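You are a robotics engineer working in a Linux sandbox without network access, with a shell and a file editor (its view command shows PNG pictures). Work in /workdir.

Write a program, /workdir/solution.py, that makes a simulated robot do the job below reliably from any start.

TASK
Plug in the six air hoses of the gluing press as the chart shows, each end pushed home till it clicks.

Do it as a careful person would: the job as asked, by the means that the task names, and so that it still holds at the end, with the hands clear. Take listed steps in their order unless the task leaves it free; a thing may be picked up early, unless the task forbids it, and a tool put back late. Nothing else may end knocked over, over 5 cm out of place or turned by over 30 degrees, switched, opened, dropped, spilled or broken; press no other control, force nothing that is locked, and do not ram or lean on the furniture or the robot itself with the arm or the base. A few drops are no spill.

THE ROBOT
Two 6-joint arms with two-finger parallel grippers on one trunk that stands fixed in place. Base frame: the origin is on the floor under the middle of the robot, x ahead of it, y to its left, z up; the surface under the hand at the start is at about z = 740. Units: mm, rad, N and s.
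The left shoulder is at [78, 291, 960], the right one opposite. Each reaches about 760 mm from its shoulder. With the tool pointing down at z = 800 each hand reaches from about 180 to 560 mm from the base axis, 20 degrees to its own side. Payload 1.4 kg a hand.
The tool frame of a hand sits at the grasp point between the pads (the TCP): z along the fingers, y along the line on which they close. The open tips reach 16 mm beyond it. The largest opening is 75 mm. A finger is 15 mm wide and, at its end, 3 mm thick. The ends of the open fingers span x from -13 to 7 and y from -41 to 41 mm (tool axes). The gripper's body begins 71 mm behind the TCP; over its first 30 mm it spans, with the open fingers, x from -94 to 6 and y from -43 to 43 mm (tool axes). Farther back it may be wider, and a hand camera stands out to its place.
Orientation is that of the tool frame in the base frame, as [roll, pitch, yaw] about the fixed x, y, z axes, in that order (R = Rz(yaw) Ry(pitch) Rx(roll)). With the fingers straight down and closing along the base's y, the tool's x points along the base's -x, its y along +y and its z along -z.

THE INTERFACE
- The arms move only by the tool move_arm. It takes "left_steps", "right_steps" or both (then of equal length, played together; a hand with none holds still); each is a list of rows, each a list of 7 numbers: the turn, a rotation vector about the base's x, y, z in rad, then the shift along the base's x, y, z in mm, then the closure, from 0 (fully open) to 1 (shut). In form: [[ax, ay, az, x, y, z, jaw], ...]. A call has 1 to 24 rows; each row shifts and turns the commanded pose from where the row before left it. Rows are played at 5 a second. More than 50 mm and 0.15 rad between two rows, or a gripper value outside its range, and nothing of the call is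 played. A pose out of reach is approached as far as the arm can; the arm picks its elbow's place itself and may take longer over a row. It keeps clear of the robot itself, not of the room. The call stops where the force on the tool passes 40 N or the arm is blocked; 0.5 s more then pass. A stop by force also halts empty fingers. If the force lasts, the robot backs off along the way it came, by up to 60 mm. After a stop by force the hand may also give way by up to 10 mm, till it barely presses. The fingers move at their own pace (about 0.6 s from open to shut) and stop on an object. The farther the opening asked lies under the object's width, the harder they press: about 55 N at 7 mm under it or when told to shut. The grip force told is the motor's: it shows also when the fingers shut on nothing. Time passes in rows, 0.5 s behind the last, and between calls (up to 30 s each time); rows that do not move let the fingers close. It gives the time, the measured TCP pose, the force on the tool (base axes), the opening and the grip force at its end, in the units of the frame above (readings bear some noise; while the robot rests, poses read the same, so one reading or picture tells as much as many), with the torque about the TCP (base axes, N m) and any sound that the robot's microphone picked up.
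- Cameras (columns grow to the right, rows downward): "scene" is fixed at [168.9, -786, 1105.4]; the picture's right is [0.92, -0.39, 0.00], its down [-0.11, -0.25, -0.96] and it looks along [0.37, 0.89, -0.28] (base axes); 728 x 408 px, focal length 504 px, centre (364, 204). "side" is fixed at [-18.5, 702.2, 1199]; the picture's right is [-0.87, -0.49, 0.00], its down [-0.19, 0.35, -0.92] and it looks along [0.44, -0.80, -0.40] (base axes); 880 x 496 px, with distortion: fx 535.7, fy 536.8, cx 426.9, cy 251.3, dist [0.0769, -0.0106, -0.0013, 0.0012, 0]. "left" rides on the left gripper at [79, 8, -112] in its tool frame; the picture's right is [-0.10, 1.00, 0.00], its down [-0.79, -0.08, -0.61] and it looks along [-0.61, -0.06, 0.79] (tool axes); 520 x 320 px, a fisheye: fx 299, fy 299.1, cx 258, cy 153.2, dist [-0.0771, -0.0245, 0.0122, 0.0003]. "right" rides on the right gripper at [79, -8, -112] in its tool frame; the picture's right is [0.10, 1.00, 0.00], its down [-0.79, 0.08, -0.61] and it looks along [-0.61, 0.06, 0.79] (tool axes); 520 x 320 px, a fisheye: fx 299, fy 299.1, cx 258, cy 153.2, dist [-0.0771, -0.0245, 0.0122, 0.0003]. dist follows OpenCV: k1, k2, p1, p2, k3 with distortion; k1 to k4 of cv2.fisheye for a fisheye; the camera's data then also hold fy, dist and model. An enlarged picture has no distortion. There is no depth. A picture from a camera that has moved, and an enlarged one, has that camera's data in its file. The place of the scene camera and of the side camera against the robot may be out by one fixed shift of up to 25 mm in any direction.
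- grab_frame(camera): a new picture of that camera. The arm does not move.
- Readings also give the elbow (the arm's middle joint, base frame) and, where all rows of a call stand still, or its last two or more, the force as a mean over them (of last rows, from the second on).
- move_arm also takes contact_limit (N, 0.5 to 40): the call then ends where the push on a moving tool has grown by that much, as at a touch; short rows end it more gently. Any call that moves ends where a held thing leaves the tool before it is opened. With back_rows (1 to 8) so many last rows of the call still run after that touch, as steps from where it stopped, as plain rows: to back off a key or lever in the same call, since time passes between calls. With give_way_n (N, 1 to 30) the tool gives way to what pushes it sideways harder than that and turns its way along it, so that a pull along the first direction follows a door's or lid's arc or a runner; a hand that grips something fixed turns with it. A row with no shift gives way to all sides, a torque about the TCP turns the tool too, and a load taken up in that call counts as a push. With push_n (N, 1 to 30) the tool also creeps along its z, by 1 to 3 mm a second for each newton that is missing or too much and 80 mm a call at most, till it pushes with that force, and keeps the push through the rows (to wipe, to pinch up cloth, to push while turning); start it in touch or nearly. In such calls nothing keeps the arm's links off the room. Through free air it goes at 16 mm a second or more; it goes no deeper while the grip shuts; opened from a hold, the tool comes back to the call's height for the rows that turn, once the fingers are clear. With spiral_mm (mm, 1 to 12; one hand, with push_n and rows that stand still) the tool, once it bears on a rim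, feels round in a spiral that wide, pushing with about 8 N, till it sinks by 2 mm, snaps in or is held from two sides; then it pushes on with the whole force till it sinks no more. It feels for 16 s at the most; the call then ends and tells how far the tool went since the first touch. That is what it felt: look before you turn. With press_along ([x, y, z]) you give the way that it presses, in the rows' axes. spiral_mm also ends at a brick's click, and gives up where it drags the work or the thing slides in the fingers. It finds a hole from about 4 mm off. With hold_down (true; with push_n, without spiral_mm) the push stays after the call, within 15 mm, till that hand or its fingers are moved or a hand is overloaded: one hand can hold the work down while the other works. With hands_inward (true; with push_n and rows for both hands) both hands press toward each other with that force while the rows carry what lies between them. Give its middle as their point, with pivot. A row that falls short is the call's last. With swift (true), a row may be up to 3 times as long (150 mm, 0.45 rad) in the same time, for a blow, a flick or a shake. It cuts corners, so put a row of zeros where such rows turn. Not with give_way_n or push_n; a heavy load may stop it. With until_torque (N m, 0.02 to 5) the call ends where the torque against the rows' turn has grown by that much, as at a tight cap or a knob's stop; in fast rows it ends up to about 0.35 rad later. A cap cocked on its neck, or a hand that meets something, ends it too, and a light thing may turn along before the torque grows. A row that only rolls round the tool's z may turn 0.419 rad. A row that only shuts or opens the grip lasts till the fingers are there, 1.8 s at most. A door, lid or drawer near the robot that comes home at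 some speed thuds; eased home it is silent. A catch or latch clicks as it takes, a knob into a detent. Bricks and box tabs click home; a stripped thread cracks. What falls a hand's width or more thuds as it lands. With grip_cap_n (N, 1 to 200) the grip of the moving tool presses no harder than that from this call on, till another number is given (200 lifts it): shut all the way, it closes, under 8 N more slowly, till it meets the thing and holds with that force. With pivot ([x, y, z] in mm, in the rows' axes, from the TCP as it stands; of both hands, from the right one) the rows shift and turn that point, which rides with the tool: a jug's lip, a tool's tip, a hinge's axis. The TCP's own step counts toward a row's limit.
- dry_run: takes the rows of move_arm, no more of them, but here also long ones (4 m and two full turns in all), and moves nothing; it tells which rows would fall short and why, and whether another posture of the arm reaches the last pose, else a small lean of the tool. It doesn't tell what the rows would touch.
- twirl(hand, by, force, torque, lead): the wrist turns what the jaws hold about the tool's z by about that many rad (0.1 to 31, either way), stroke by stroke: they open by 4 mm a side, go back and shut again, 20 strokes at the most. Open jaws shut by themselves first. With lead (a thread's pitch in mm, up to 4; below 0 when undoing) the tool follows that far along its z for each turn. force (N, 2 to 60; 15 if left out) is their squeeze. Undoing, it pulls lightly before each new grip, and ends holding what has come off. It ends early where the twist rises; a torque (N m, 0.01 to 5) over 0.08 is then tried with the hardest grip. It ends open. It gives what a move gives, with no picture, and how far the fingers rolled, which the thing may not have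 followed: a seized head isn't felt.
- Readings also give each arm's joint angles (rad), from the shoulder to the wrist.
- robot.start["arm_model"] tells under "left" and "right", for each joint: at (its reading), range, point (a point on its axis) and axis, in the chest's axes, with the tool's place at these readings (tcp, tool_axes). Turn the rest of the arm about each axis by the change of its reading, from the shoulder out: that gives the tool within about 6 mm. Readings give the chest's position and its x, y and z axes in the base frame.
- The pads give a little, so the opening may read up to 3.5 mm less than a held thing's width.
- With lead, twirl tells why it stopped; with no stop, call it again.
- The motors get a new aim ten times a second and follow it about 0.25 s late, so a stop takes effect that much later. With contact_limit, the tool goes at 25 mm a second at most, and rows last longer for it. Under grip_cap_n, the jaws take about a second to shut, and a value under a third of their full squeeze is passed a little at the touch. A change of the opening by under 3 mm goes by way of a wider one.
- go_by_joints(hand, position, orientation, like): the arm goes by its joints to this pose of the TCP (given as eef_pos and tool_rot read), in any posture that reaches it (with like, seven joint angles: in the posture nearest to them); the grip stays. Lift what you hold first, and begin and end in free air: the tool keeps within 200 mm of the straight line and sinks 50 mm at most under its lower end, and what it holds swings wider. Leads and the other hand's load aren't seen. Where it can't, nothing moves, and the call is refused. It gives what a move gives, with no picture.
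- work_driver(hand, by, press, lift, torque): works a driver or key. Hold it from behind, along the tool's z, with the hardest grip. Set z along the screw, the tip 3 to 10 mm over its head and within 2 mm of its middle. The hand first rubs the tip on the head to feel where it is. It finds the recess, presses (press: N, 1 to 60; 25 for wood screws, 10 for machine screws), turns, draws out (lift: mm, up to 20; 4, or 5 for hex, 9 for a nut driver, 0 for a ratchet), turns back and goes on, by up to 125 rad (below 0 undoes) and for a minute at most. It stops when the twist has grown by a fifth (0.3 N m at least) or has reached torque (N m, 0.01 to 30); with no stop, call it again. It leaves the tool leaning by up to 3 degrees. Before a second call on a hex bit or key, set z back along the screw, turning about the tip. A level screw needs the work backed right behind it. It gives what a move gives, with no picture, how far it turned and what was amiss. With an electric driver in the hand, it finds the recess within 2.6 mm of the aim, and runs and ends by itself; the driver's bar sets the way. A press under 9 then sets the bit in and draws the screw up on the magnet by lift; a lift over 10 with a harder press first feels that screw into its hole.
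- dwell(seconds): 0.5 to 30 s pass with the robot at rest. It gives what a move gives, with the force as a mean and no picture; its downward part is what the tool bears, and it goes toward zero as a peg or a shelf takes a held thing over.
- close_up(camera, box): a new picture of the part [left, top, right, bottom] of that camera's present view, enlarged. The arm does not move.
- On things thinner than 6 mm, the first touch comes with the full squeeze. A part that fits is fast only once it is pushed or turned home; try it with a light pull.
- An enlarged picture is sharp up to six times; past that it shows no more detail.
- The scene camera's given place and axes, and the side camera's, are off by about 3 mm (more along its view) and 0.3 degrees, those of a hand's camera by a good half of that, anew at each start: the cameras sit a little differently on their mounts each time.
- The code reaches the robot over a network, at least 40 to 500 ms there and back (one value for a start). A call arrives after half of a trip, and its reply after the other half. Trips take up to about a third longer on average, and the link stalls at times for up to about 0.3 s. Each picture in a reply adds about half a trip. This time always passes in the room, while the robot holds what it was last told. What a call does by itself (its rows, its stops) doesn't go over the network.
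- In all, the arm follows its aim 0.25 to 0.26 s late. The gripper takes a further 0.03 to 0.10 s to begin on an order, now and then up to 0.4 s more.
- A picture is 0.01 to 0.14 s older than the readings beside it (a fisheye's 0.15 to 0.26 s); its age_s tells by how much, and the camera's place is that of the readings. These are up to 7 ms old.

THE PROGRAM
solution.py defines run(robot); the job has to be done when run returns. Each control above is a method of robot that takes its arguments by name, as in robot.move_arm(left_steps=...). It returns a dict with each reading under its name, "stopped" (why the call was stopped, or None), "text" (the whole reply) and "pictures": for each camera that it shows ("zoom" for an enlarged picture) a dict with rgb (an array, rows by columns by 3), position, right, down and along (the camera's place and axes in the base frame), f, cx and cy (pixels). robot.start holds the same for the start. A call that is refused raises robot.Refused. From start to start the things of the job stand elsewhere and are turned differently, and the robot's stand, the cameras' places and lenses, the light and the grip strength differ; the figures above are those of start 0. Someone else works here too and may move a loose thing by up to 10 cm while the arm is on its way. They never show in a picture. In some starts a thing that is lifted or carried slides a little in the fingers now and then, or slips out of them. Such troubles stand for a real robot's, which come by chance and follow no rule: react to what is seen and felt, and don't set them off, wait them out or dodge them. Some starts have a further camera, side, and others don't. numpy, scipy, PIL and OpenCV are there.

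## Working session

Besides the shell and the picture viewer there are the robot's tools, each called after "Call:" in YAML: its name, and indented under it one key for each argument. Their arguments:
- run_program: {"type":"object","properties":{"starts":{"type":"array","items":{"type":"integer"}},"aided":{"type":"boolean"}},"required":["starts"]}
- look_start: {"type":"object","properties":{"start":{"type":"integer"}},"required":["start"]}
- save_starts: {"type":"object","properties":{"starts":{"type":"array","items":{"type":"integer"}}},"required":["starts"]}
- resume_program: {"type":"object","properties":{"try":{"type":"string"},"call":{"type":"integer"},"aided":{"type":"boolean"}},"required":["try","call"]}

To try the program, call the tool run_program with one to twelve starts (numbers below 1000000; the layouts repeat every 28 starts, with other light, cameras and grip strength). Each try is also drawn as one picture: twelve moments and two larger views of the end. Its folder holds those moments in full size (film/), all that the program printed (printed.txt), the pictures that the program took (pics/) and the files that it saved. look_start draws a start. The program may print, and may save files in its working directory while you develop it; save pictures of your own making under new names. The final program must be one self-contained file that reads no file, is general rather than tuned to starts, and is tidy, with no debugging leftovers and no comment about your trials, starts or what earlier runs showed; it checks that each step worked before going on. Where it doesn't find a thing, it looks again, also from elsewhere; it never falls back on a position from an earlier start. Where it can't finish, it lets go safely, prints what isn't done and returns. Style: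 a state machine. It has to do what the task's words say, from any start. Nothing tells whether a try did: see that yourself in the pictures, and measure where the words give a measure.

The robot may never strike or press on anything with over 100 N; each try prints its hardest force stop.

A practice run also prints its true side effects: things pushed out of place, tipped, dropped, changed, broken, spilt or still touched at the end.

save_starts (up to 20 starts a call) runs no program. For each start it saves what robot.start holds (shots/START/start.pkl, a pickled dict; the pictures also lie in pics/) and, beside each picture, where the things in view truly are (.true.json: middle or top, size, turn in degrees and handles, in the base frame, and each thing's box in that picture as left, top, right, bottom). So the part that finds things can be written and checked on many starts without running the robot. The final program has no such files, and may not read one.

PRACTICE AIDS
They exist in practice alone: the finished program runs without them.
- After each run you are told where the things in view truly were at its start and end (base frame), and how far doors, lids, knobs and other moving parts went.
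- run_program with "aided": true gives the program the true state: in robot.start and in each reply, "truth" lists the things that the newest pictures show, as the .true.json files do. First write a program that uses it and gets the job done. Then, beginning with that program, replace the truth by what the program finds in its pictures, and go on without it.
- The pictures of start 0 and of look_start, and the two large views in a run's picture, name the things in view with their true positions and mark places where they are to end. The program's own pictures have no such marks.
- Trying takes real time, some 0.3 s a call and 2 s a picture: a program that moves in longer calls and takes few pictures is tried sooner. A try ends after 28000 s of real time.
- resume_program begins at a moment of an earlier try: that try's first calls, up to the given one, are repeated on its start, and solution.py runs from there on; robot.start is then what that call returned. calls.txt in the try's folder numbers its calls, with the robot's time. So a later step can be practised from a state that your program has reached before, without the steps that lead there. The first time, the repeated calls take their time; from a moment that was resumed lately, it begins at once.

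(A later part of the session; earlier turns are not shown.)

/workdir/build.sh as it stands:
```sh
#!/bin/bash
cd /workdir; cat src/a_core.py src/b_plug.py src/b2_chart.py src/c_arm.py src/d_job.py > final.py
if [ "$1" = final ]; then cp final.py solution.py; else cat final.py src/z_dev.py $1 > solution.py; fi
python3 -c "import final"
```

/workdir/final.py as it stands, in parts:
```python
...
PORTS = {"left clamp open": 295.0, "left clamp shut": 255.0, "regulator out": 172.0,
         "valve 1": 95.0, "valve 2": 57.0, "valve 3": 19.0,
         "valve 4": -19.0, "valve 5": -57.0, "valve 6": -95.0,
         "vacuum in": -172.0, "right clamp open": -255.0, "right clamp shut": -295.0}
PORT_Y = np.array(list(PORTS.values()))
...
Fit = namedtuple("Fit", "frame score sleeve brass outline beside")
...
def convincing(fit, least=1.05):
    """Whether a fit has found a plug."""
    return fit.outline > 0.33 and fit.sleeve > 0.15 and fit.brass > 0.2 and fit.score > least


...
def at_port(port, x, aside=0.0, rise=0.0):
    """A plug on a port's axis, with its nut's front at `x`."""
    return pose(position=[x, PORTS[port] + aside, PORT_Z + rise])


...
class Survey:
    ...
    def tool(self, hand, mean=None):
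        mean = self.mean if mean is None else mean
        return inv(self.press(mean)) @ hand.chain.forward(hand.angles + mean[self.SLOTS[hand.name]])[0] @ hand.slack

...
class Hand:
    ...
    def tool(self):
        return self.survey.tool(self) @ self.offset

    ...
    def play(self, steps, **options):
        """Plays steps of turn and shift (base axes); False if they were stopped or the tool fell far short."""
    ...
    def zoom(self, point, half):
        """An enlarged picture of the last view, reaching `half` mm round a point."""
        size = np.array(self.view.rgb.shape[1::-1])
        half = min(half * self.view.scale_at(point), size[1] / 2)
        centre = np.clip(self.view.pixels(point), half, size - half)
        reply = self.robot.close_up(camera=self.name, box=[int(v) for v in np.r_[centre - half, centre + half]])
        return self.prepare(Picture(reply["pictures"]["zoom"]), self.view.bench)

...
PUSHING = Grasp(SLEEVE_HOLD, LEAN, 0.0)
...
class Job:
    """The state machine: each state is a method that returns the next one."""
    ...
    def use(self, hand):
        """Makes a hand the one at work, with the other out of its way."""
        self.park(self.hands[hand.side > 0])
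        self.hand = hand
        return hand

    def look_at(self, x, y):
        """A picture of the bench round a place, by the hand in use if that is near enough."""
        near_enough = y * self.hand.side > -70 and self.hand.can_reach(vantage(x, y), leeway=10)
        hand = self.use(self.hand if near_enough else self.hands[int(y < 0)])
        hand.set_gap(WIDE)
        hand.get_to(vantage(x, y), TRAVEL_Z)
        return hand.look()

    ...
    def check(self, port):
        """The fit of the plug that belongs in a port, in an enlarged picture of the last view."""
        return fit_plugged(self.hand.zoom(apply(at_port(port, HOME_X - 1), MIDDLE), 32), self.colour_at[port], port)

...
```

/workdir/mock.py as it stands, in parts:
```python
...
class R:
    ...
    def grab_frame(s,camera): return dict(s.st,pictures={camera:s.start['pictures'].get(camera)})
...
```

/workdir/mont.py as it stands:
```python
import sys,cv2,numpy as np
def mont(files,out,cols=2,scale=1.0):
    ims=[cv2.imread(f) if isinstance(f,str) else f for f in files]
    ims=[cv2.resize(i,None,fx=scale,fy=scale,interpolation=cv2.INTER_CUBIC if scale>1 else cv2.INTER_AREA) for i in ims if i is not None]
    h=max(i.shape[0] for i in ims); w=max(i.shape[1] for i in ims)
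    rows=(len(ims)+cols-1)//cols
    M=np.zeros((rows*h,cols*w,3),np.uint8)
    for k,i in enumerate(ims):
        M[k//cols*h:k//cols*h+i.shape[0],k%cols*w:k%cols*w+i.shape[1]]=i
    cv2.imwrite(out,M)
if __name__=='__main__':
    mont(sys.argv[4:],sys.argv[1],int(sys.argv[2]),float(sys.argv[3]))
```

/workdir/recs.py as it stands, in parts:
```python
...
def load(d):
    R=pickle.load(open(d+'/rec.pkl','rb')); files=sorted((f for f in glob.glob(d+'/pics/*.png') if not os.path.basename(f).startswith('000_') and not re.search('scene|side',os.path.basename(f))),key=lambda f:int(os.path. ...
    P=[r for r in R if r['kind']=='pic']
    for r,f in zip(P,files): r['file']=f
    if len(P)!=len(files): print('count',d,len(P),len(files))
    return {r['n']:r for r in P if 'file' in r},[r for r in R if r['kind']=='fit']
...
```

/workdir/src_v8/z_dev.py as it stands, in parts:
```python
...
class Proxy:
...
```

View /workdir/tmp/a.png

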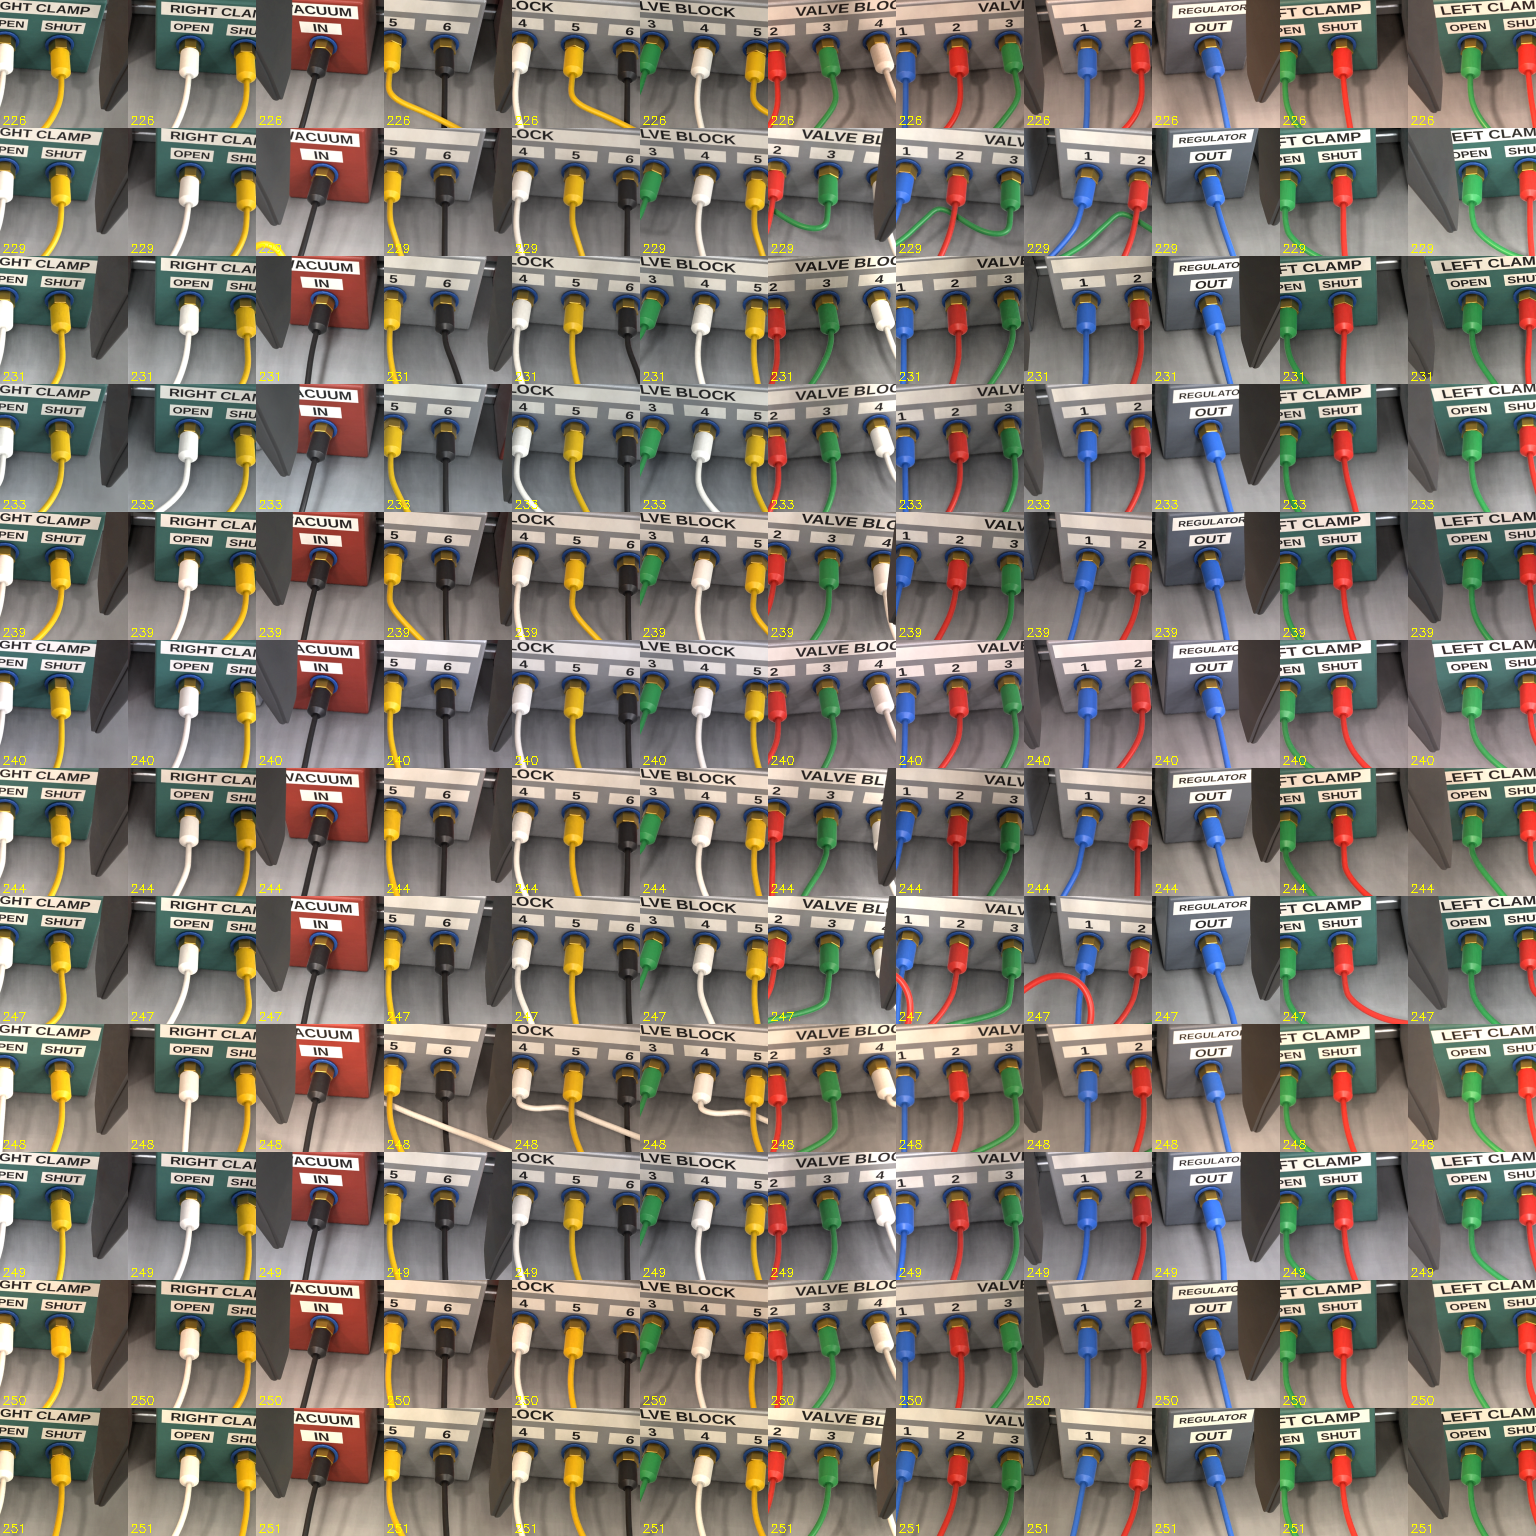

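```bash
cd /workdir; ls runs/026_start244; head -5 runs/026_start244/calls.txt | cut -c1-300; grep -c . runs/026_start244/calls.txt; grep -i -c "snap\|click" runs/026_start*/calls.txt | head -3; python3 - <<'E'
import glob,os,cv2,numpy as np
from mont import mont
ims=[]
for s in (244,247,249,251):
    d=f'runs/026_start{s}'
    zs=sorted((f for f in glob.glob(d+'/pics/*zoom.png')),key=lambda f:int(os.path.basename(f).split('_')[0]))[-12:]
    im=cv2.imread(zs[6]); im=np.clip(im*min(2.,115/np.median(im)),0,255).astype(np.uint8)[::-1,::-1][60:360,110:410].copy(); cv2.putText(im,str(s),(2,290),0,.7,(0,255,255)); ims.append(im)
mont(ims,'tmp/a.png',4,1.3)
E
```

```text
calls.txt
film
film.png
pics
printed.txt
solution.py
1 2.8 s move_arm
2 4.6 s move_arm
3 5.7 s dwell
4 5.8 s grab_frame
5 15.4 s move_arm
658
runs/026_start226/calls.txt:0
runs/026_start229/calls.txt:0
runs/026_start231/calls.txt:0
```

View /workdir/tmp/a.png

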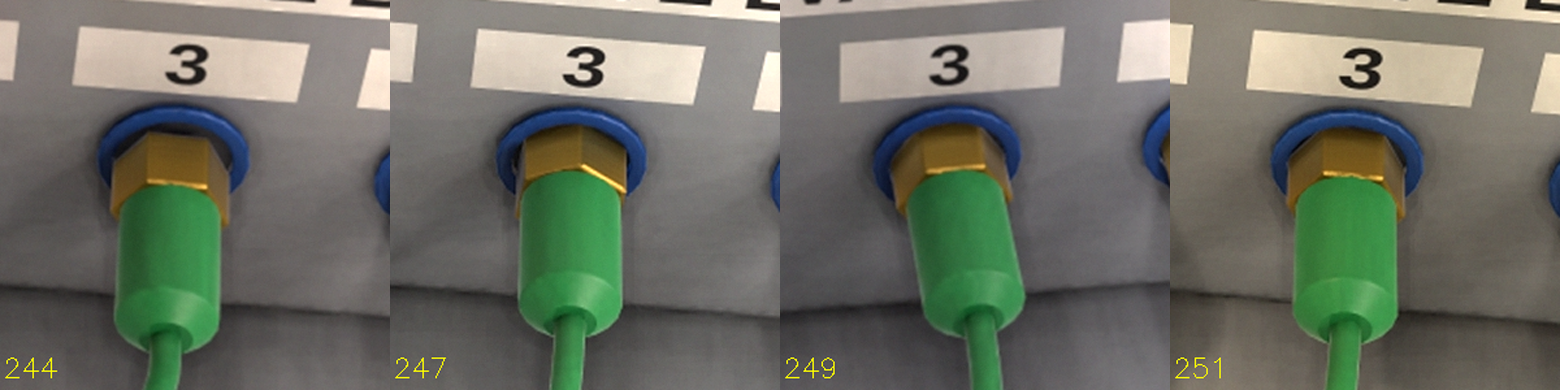

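View /workdir/runs/026_start244/film.png

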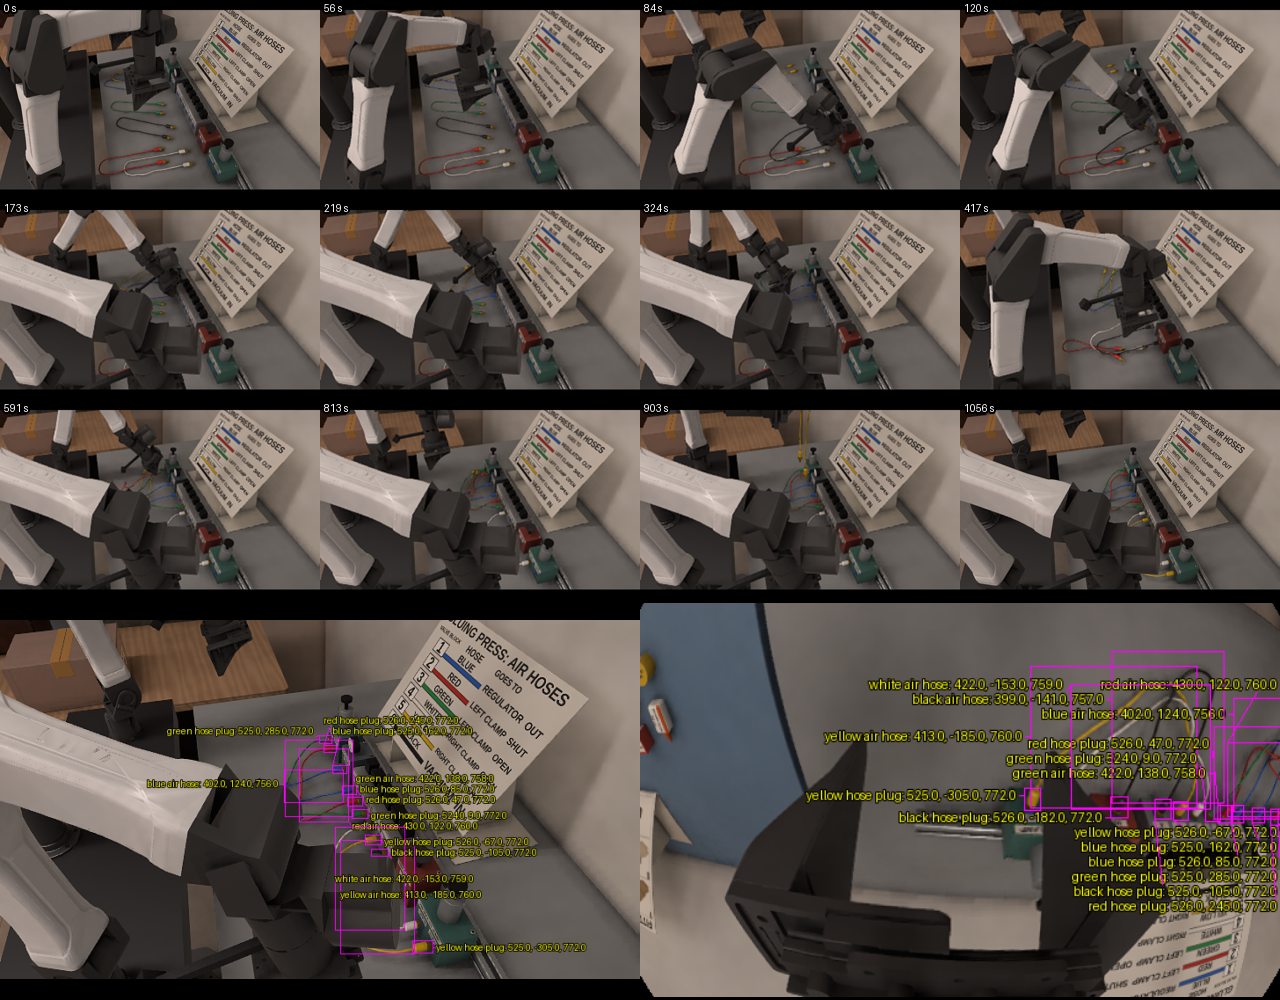

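```bash
cd /workdir; cat > src/x_tug.py <<'E'

# experiment: pull on plugs in their ports, to hear whether they were latched
_X=dict(left=[('valve 1','blue'),('valve 3','green')])
def choose_hose(self):
    self.plugged=set(PORTS)
    if not _X['left']: return self.finish
    self.port,self.colour=_X['left'].pop()
    self.use(self.hands[0]); self.look_at(-60,PORTS[self.port]); depth=self.check(self.port).frame[0,3]
    print(self.port,'depth %.1f'%depth)
    self.plug,self.grasp,self.errand=at_port(self.port,depth),PUSHING,self.tug
    return self.hover
def tug(self):
    hand=self.hand; x0=hand.tool[0,3]; out=[]
    for k in range(14):
        hand.play([np.r_[0,0,0,-1.25,0,0]]*2); out.append('%.1f/%.0fN%s'%(hand.tool[0,3]-x0,hand.force[0],' '+hand.heard if hand.heard not in('','None') else ''))
        if hand.tool[0,3]<x0-14: break
    print(' '.join(out))
    return self.let_go
Job.choose_hose=choose_hose; Job.tug=tug
E
./build.sh src/x_tug.py; tail -4 runs/026_start244/calls.txt; cat > t_depth.py <<'E'
import re,glob,numpy as np,pickle
from final import *
D=[]
for d in sorted(glob.glob('runs/01[789]_*')+glob.glob('runs/022_*')):
    R=pickle.load(open(d+'/rec.pkl','rb')); best={}
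    for r in R:
        if r['kind']=='fit' and r['state']=='inspect':
            f=Fit(*r['fit'])
            if r['n'] not in best or f.score>best[r['n']][0].score: best[r['n']]=(f,r['colour'])
    D+=[(f.frame[0,3],d[5:],c,round(f.frame[1,3])) for f,c in best.values() if convincing(f)]
x=np.array([a[0] for a in D]); print(len(x),np.percentile(x,[1,2,5,25,50,75,95,99]).round(2))
for a in sorted(D)[:32]: print('%.1f'%a[0],*a[1:])
E
python3 t_depth.py
```

```text
655 1052.0 s close_up
656 1052.7 s close_up
657 1053.3 s close_up
658 1056.0 s move_arm
1118 [-8.65 -7.86 -2.86 -1.8  -1.22 -1.04 -0.66 -0.48]
-11.0 017_start116 black -171
-10.5 018_start136 blue 95
-10.4 018_start145 blue 95
-10.4 018_start145 blue 95
-10.4 018_start136 blue 95
-9.4 018_start129 blue 96
-9.2 018_start133 blue 96
-9.2 018_start133 blue 96
-9.1 018_start129 blue 96
-8.7 018_start127 blue 95
-8.7 018_start127 blue 95
-8.7 017_start116 white -253
-8.4 018_start137 blue 96
-8.4 018_start137 blue 96
-8.4 017_start116 yellow -293
-8.2 018_start143 blue 95
-8.2 018_start143 blue 95
-8.2 018_start128 blue 95
-8.1 018_start128 blue 95
-8.0 018_start149 white -254
-8.0 018_start145 white -254
-7.9 018_start131 blue 94
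-7.9 018_start131 blue 94
-7.9 018_start129 white -254
-7.8 018_start131 white -254
-7.8 018_start127 white -254
-7.8 018_start136 white -254
-7.7 018_start149 blue 95
-7.7 018_start147 blue 95
-7.6 018_start149 blue 95
-7.6 018_start147 blue 95
-7.5 018_start137 white -255
```

Call:
resume_program:
  try: "026_start244"
  call: 658

```text
start 244: the program crashed; ended at 1056 s after 0 calls; force stops 0; side effects: none; picture: runs/027_start244/film.png
truly, at the start (base frame, mm): yellow air hose middle [356.0, 327.0, 744.0]; yellow hose plug middle [479.0, 371.0, 747.0], turned -81.0 degrees; yellow hose plug middle [487.0, 317.0, 747.0], turned -83.0 degrees; blue air hose middle [311.0, 251.0, 744.0]; blue hose plug middle [434.0, 216.0, 747.0], turned -119.0 degrees; blue hose plug middle [415.0, 167.0, 747.0], turned -118.0 degrees; green air hose middle [327.0, 89.0, 743.0]; green hose plug middle [456.0, 69.0, 747.0], turned -111.0 degrees; green hose plug middle [437.0, 19.0, 747.0], turned -111.0 degrees; black air hose middle [334.0, -25.0, 743.0]; black hose plug middle [458.0, -67.0, 747.0], turned -120.0 degrees; black hose plug middle [430.0, -113.0, 747.0], turned -120.0 degrees; red air hose middle [259.0, -178.0, 743.0]; red hose plug middle [386.0, -155.0, 747.0], turned -92.0 degrees; red hose plug middle [386.0, -210.0, 747.0], turned -92.0 degrees; white air hose middle [344.0, -207.0, 743.0]
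truly, at the end (base frame, mm): yellow air hose middle [413.0, -185.0, 760.0]; yellow hose plug middle [526.0, -67.0, 772.0], turned -90.0 degrees; yellow hose plug middle [525.0, -305.0, 772.0], turned -90.0 degrees; blue air hose middle [402.0, 124.0, 756.0]; blue hose plug middle [525.0, 162.0, 772.0], turned -90.0 degrees; blue hose plug middle [526.0, 85.0, 772.0], turned -90.0 degrees; green air hose middle [422.0, 138.0, 758.0]; green hose plug middle [524.0, 9.0, 772.0], turned 89.0 degrees; green hose plug middle [525.0, 285.0, 772.0], turned -89.0 degrees; black air hose middle [399.0, -141.0, 757.0]; black hose plug middle [525.0, -105.0, 772.0], turned -90.0 degrees; black hose plug middle [526.0, -182.0, 772.0], turned -90.0 degrees; red air hose middle [430.0, 122.0, 760.0]; red hose plug middle [526.0, 47.0, 772.0], turned -89.0 degrees; red hose plug middle [526.0, 245.0, 772.0], turned -89.0 degrees; white air hose middle [422.0, -153.0, 759.0]
Traceback (most recent call last):
  File "solution.py", line 1604, in run
    Job(Proxy(robot)).run()
    ~~~^^^^^^^^^^^^^^
  File "solution.py", line 1013, in __init__
    self.hands = [Hand(robot, name, survey) for name in ("left", "right")]
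                  ~~~~^^^^^^^^^^^^^^^^^^^^^
  File "solution.py", line 781, in __init__
    self.view = Picture(robot.start["pictures"][name])
                        ~~~~~~~~~~~~~~~~~~~~~~~^^^^^^
KeyError: 'left'
```

```bash
cd /workdir; cat src/x_resume.py; cat >> src/x_tug.py <<'E'
def run(robot):
    p=Proxy(robot); p.start=dict(robot.start); p.start['pictures']={n:robot.grab_frame(camera=n)['pictures'][n] for n in('left','right')}
    if 'arm_model' not in p.start: print('no arm_model',list(p.start))
    Job(p).run()
E
./build.sh src/x_tug.py
```

```text
# experiment: go on from a moment with plugs in place
_gb=Job.get_bearings
def get_bearings(self):
    _gb(self); self.freed=set(CHART); return self.inspect
Job.get_bearings=get_bearings
def run(robot):
    p=Proxy(robot); p.start=dict(robot.start)
    p.start['pictures']={n:robot.grab_frame(camera=n)['pictures'][n] for n in('left','right')}
    _REC.extend(dict(kind='pic',n=-k,zoom=False,state='') for k in(2,1))
    Job(p).run()
LIMIT=3600
```

Call:
resume_program:
  try: "026_start244"
  call: 658

```text
start 244: the program ran to its end; ended at 1163 s after 65 calls; force stops 0; side effects: none; picture: runs/028_start244/film.png
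truly, at the start (base frame, mm): yellow air hose middle [356.0, 327.0, 744.0]; yellow hose plug middle [479.0, 371.0, 747.0], turned -81.0 degrees; yellow hose plug middle [487.0, 317.0, 747.0], turned -83.0 degrees; blue air hose middle [311.0, 251.0, 744.0]; blue hose plug middle [434.0, 216.0, 747.0], turned -119.0 degrees; blue hose plug middle [415.0, 167.0, 747.0], turned -118.0 degrees; green air hose middle [327.0, 89.0, 743.0]; green hose plug middle [456.0, 69.0, 747.0], turned -111.0 degrees; green hose plug middle [437.0, 19.0, 747.0], turned -111.0 degrees; black air hose middle [334.0, -25.0, 743.0]; black hose plug middle [458.0, -67.0, 747.0], turned -120.0 degrees; black hose plug middle [430.0, -113.0, 747.0], turned -120.0 degrees; red air hose middle [259.0, -178.0, 743.0]; red hose plug middle [386.0, -155.0, 747.0], turned -92.0 degrees; red hose plug middle [386.0, -210.0, 747.0], turned -92.0 degrees; white air hose middle [344.0, -207.0, 743.0]
truly, at the end (base frame, mm): yellow air hose middle [413.0, -185.0, 760.0]; yellow hose plug middle [526.0, -67.0, 772.0], turned -90.0 degrees; yellow hose plug middle [525.0, -305.0, 772.0], turned -90.0 degrees; blue air hose middle [379.0, 161.0, 750.0]; blue hose plug middle [525.0, 162.0, 772.0], turned -90.0 degrees; blue hose plug middle [466.0, 83.0, 747.0], turned -97.0 degrees; green air hose middle [395.0, 147.0, 751.0]; green hose plug middle [467.0, 9.0, 747.0], turned 93.0 degrees; green hose plug middle [525.0, 285.0, 772.0], turned -89.0 degrees; black air hose middle [399.0, -141.0, 757.0]; black hose plug middle [525.0, -105.0, 772.0], turned -90.0 degrees; black hose plug middle [526.0, -182.0, 772.0], turned -90.0 degrees; red air hose middle [426.0, 127.0, 760.0]; red hose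 plug middle [526.0, 47.0, 772.0], turned -90.0 degrees; red hose plug middle [526.0, 245.0, 772.0], turned -89.0 degrees; white air hose middle [422.0, -153.0, 759.0]
valve 3 depth -3.6
A plug was heard to come out of its port.
-0.4/1N -2.0/2N -2.1/6N -2.6/7N -3.0/10N -3.3/12N -11.0/3N pop -16.8/3N
valve 1 depth -1.4
A plug was heard to come out of its port.
-0.5/0N -0.7/4N -1.4/5N -1.7/8N -2.5/12N -4.8/11N -10.0/5N -16.5/3N pop
```

```bash
cd /workdir; ./build.sh final; cat > t_depth.py <<'E'
import re,glob,numpy as np,pickle
from final import *
D=[]
for d in sorted(glob.glob('runs/01[789]_*')+glob.glob('runs/022_*')):
    R=pickle.load(open(d+'/rec.pkl','rb')); best={}
    for r in R:
        if r['kind']=='fit' and r['state']=='inspect':
            f=Fit(*r['fit'])
            if r['n'] not in best or f.score>best[r['n']][0].score: best[r['n']]=(f,r['colour'])
    last={}
    for n in sorted(best):
        f,c=best[n]
        if convincing(f): last[int(np.abs(PORT_Y-f.frame[1,3]).argmin())]=(f.frame[0,3],d[5:],c,round(f.frame[1,3]))
    D+=last.values()
x=np.array([a[0] for a in D]); print(len(x),np.histogram(x,np.arange(-4.25,.3,.25))[0])
for a in sorted(D)[:14]: print('%.1f'%a[0],*a[1:])
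E
python3 t_depth.py; grep -A16 "^PUSH" runs/022_start170/log.txt | head -40 | cut -c1-150
```

```text
576 [  0   0   0   1   2   7  21  24  44  44  33  85 191  79  36   9   0   0]
-3.3 018_start147 white -255
-3.2 018_start149 blue 95
-3.0 018_start127 blue 95
-3.0 022_start173 green 295
-2.9 018_start139 white -255
-2.9 018_start128 white -255
-2.9 018_start139 blue 95
-2.9 018_start133 white -255
-2.8 019_start152 blue 173
-2.8 018_start131 blue 95
-2.7 018_start143 blue 172
-2.7 019_start146 white -255
-2.7 017_start122 green 295
-2.7 017_start116 black -172
PUSH vacuum in black try 1 t=79 n=34 
   35 81s r 2 [-0.   0.1  0.2  4.5 -1.3  1.5] at [ -48.3 -172.7   46.3] F [-2.6 -0.3  0.7] gap 14.4   
   36 82s r 2 [-0.1  0.2  0.3  4.5 -0.1 -1.1] at [ -43.5 -172.7   44.7] F [-1.7 -0.7  0.8] gap 14.4   
   37 84s r 2 [-0.1  0.1  0.2  4.5 -0.2 -0.2] at [ -39.9 -173.5   43.7] F [-3.  -0.7  0.6] gap 14.4   
   38 85s r 2 [-0.2 -0.2  0.   4.5  0.5  0.5] at [ -37.3 -172.3   43. ] F [-3.8 -0.4  1.5] gap 14.4   
   39 86s r 2 [ 0.  -0.6 -0.3  4.4 -0.6  1.1] at [ -34.5 -172.8   43. ] F [-6.6 -1.   3.2] gap 14.4   
   40 87s r 2 [ 0.2 -0.6 -0.3  4.4 -0.1  1.2] at [ -33.2 -172.5   43.6] F [-6.2 -0.6  3.1] gap 14.4   
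   41 88s r 2 [ 0.3 -0.6 -0.2  4.4 -0.4  0.7] at [ -31.5 -173.    43. ] F [-9.4 -0.9  6.1] gap 14.4   
   42 89s r 2 [-0.  -0.6 -0.2  4.4  0.1  1.2] at [ -30.6 -173.5   42.9] F [-12.2   0.    9.8] gap 14.4   
   43 90s r 2 [ 0.1 -0.8 -0.1  4.4  0.5  1.2] at [ -28.6 -173.4   43. ] F [-11.6  -0.1   7.4] gap 14.4   
   44 91s r 2 [-0.  -0.9 -0.1  4.4  0.4  1.1] at [ -26.1 -173.1   42.6] F [-11.1  -0.5   9.8] gap 14.4 snap  
   45 92s r 4 [ -0.1   4.4   1.  -15.3  -0.4  -7.3] at [ -26.8 -173.4   43. ] F [-6.8  0.1  7.3] gap 14.4   
   46 93s r 1 [0. 0. 0. 0. 0. 0.] at [ -25.9 -173.6   42.1] F [-1.8 -0.4  1.7] gap 23.6   
   47 95s r 3 [ -0.    0.   -0.  -12.3  -0.   65.5] at [ -36.  -174.9  106.4] F [-0.7 -0.7 -1.8] gap 23.6   
CHOOSE_HOSE vacuum in black try 1 t=95 n=47 
FIND_ENDS vacuum in black try 2 t=95 n=47 
   48 98s r 9 [  -0.9   34.4   -0.9 -125.5  147.5   81.9] at [-160.   -26.7  186.9] F [-3.  -1.5 -0.3] gap 75.3   
--
PUSH valve 6 black try 2 t=121 n=65 
   66 124s r 2 [-0.1  0.3  0.6  4.5 -0.8 -0.2] at [-46.5 -95.   45.5] F [-2.  -1.2  0.6] gap 14.5   
   67 125s r 2 [-0.1  0.1  0.3  4.5 -0.6 -0.5] at [-42.  -96.   44.1] F [-0.7 -0.8  2.1] gap 14.5   
   68 126s r 2 [ 0.1  0.  -0.2  4.5 -0.   0.3] at [-38.  -96.1  44.3] F [-2.4 -1.8  0.6] gap 14.5   
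   69 127s r 2 [ 0.2  0.  -0.1  4.5  0.   0.2] at [-35.3 -95.8  43.5] F [-4.3 -2.2  2.8] gap 14.5   
   70 128s r 2 [-0.1 -0.6 -0.2  4.4 -0.2  0.9] at [-33.7 -95.9  43.8] F [-6.5 -1.7  3.9] gap 14.5   
   71 129s r 2 [ 0.  -0.8 -0.1  4.4 -0.1  0.6] at [-31.1 -96.2  43.5] F [-8.  -1.1  3.3] gap 14.5   
   72 130s r 2 [ 0.1 -0.5  0.   4.4  0.1  0.9] at [-29.4 -96.4  43.1] F [-8.3  0.6 10.2] gap 14.5   
   73 131s r 2 [ 0.3 -0.4 -0.3  4.4  0.4  1.3] at [-28.8 -96.5  43. ] F [-11.8  -1.2   8.8] gap 14.5   
   74 132s r 2 [ 0.4 -0.9 -0.3  4.4  0.4  1.4] at [-27.9 -96.5  43.3] F [-14.4  -1.2   9.5] gap 14.5   
   75 133s r 2 [ 0.4 -1.  -0.3  4.3  0.5  1.1] at [-24.2 -96.5  42.9] F [-11.3   0.1   6.8] gap 14.5 snap  
   76 134s r 4 [ -1.2   4.3   1.4 -16.5  -1.1  -7.9] at [-25.2 -96.2  42.8] F [-5.3  0.6  7.5] gap 14.5   
   77 136s r 1 [0. 0. 0. 0. 0. 0.] at [-24.3 -96.4  41.9] F [-0.2  0.5  1.3] gap 23.5   
   78 137s r 3 [ -0.    0.   -0.  -12.5   0.   65.4] at [-35.8 -96.5 103.5] F [ 0.8 -0.4 -0.9] gap 23.5   
CHOOSE_HOSE valve 6 black try 2 t=137 n=78 
FIND_ENDS valve 6 blue try 1 t=137 n=78 
   79 140s r 14 [   1.    26.9   -0.7 -212.2 -297.8  119.9] at [-248.8 -399.4  224.6] F [1.8 0.5 0.9] gap 23.5   
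--
PUSH valve 1 blue try 1 t=170 n=97 
   98 172s l 2 [-0.3  0.  -0.3  4.5  2.7  4.6] at [-55.4  95.4  42.4] F [-0.4  0.6 -1.6] gap 14.7   
   99 173s l 2 [-0.2  0.2 -0.4  4.5 -0.1  1.4] at [-48.   94.5  47.7] F [-1.4  0.9 -0.1] gap 14.7   
   100 174s l 2 [ 0.2  0.4 -0.3  4.5  0.4 -1.4] at [-43.2  94.4  45.4] F [-1.7  2.  -0.3] gap 14.7   
```

```bash
cd /workdir && ls && ls runs | tail -8 && ./build.sh final && cmp solution.py runs/026_start244/solution.py && echo SAME && wc solution.py
```

```text
__pycache__
arm.py
bench.py
build.sh
calib1.py
calib2.py
core.py
dev.py
final.py
fitarm.py
fitarm2.py
kin.py
loc.py
mock.py
mont.py
pics
plug.py
recs.py
runs
seq.py
shots
solution.py
src
src_v2
src_v2b
src_v3
src_v4
src_v5
src_v6
src_v7
src_v8
start0
t_ch0.py
t_ch1.py
t_ch2.py
t_ch3.py
t_ch4.py
t_ch5.py
t_ch6.py
t_ch7.py
t_clut.py
t_col.py
t_conv.py
t_cross.py
t_depth.py
t_dry.py
t_false.py
t_fing.py
t_h.py
t_h2.py
t_held.py
t_held2.py
t_held3.py
t_held4.py
t_hi.py
t_hrel.py
t_insp.py
t_insp2.py
t_land.py
t_lie.py
t_lie2.py
t_loc.py
t_lu.py
t_ms.py
t_near.py
t_path.py
t_plane.py
t_plug.py
t_push.py
t_reach.py
t_rect.py
t_rel.py
t_rival.py
t_side.py
t_stiff.py
t_top.py
t_yel.py
tmp
v_after.py
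v_clut.py
v_end.py
v_find.py
v_fit.py
v_hov.py
v_seq.py
v_trace.py
viz.py
026_start244
026_start247
026_start248
026_start249
026_start250
026_start251
027_start244
028_start244
SAME
 1540  9537 77364 solution.py
```

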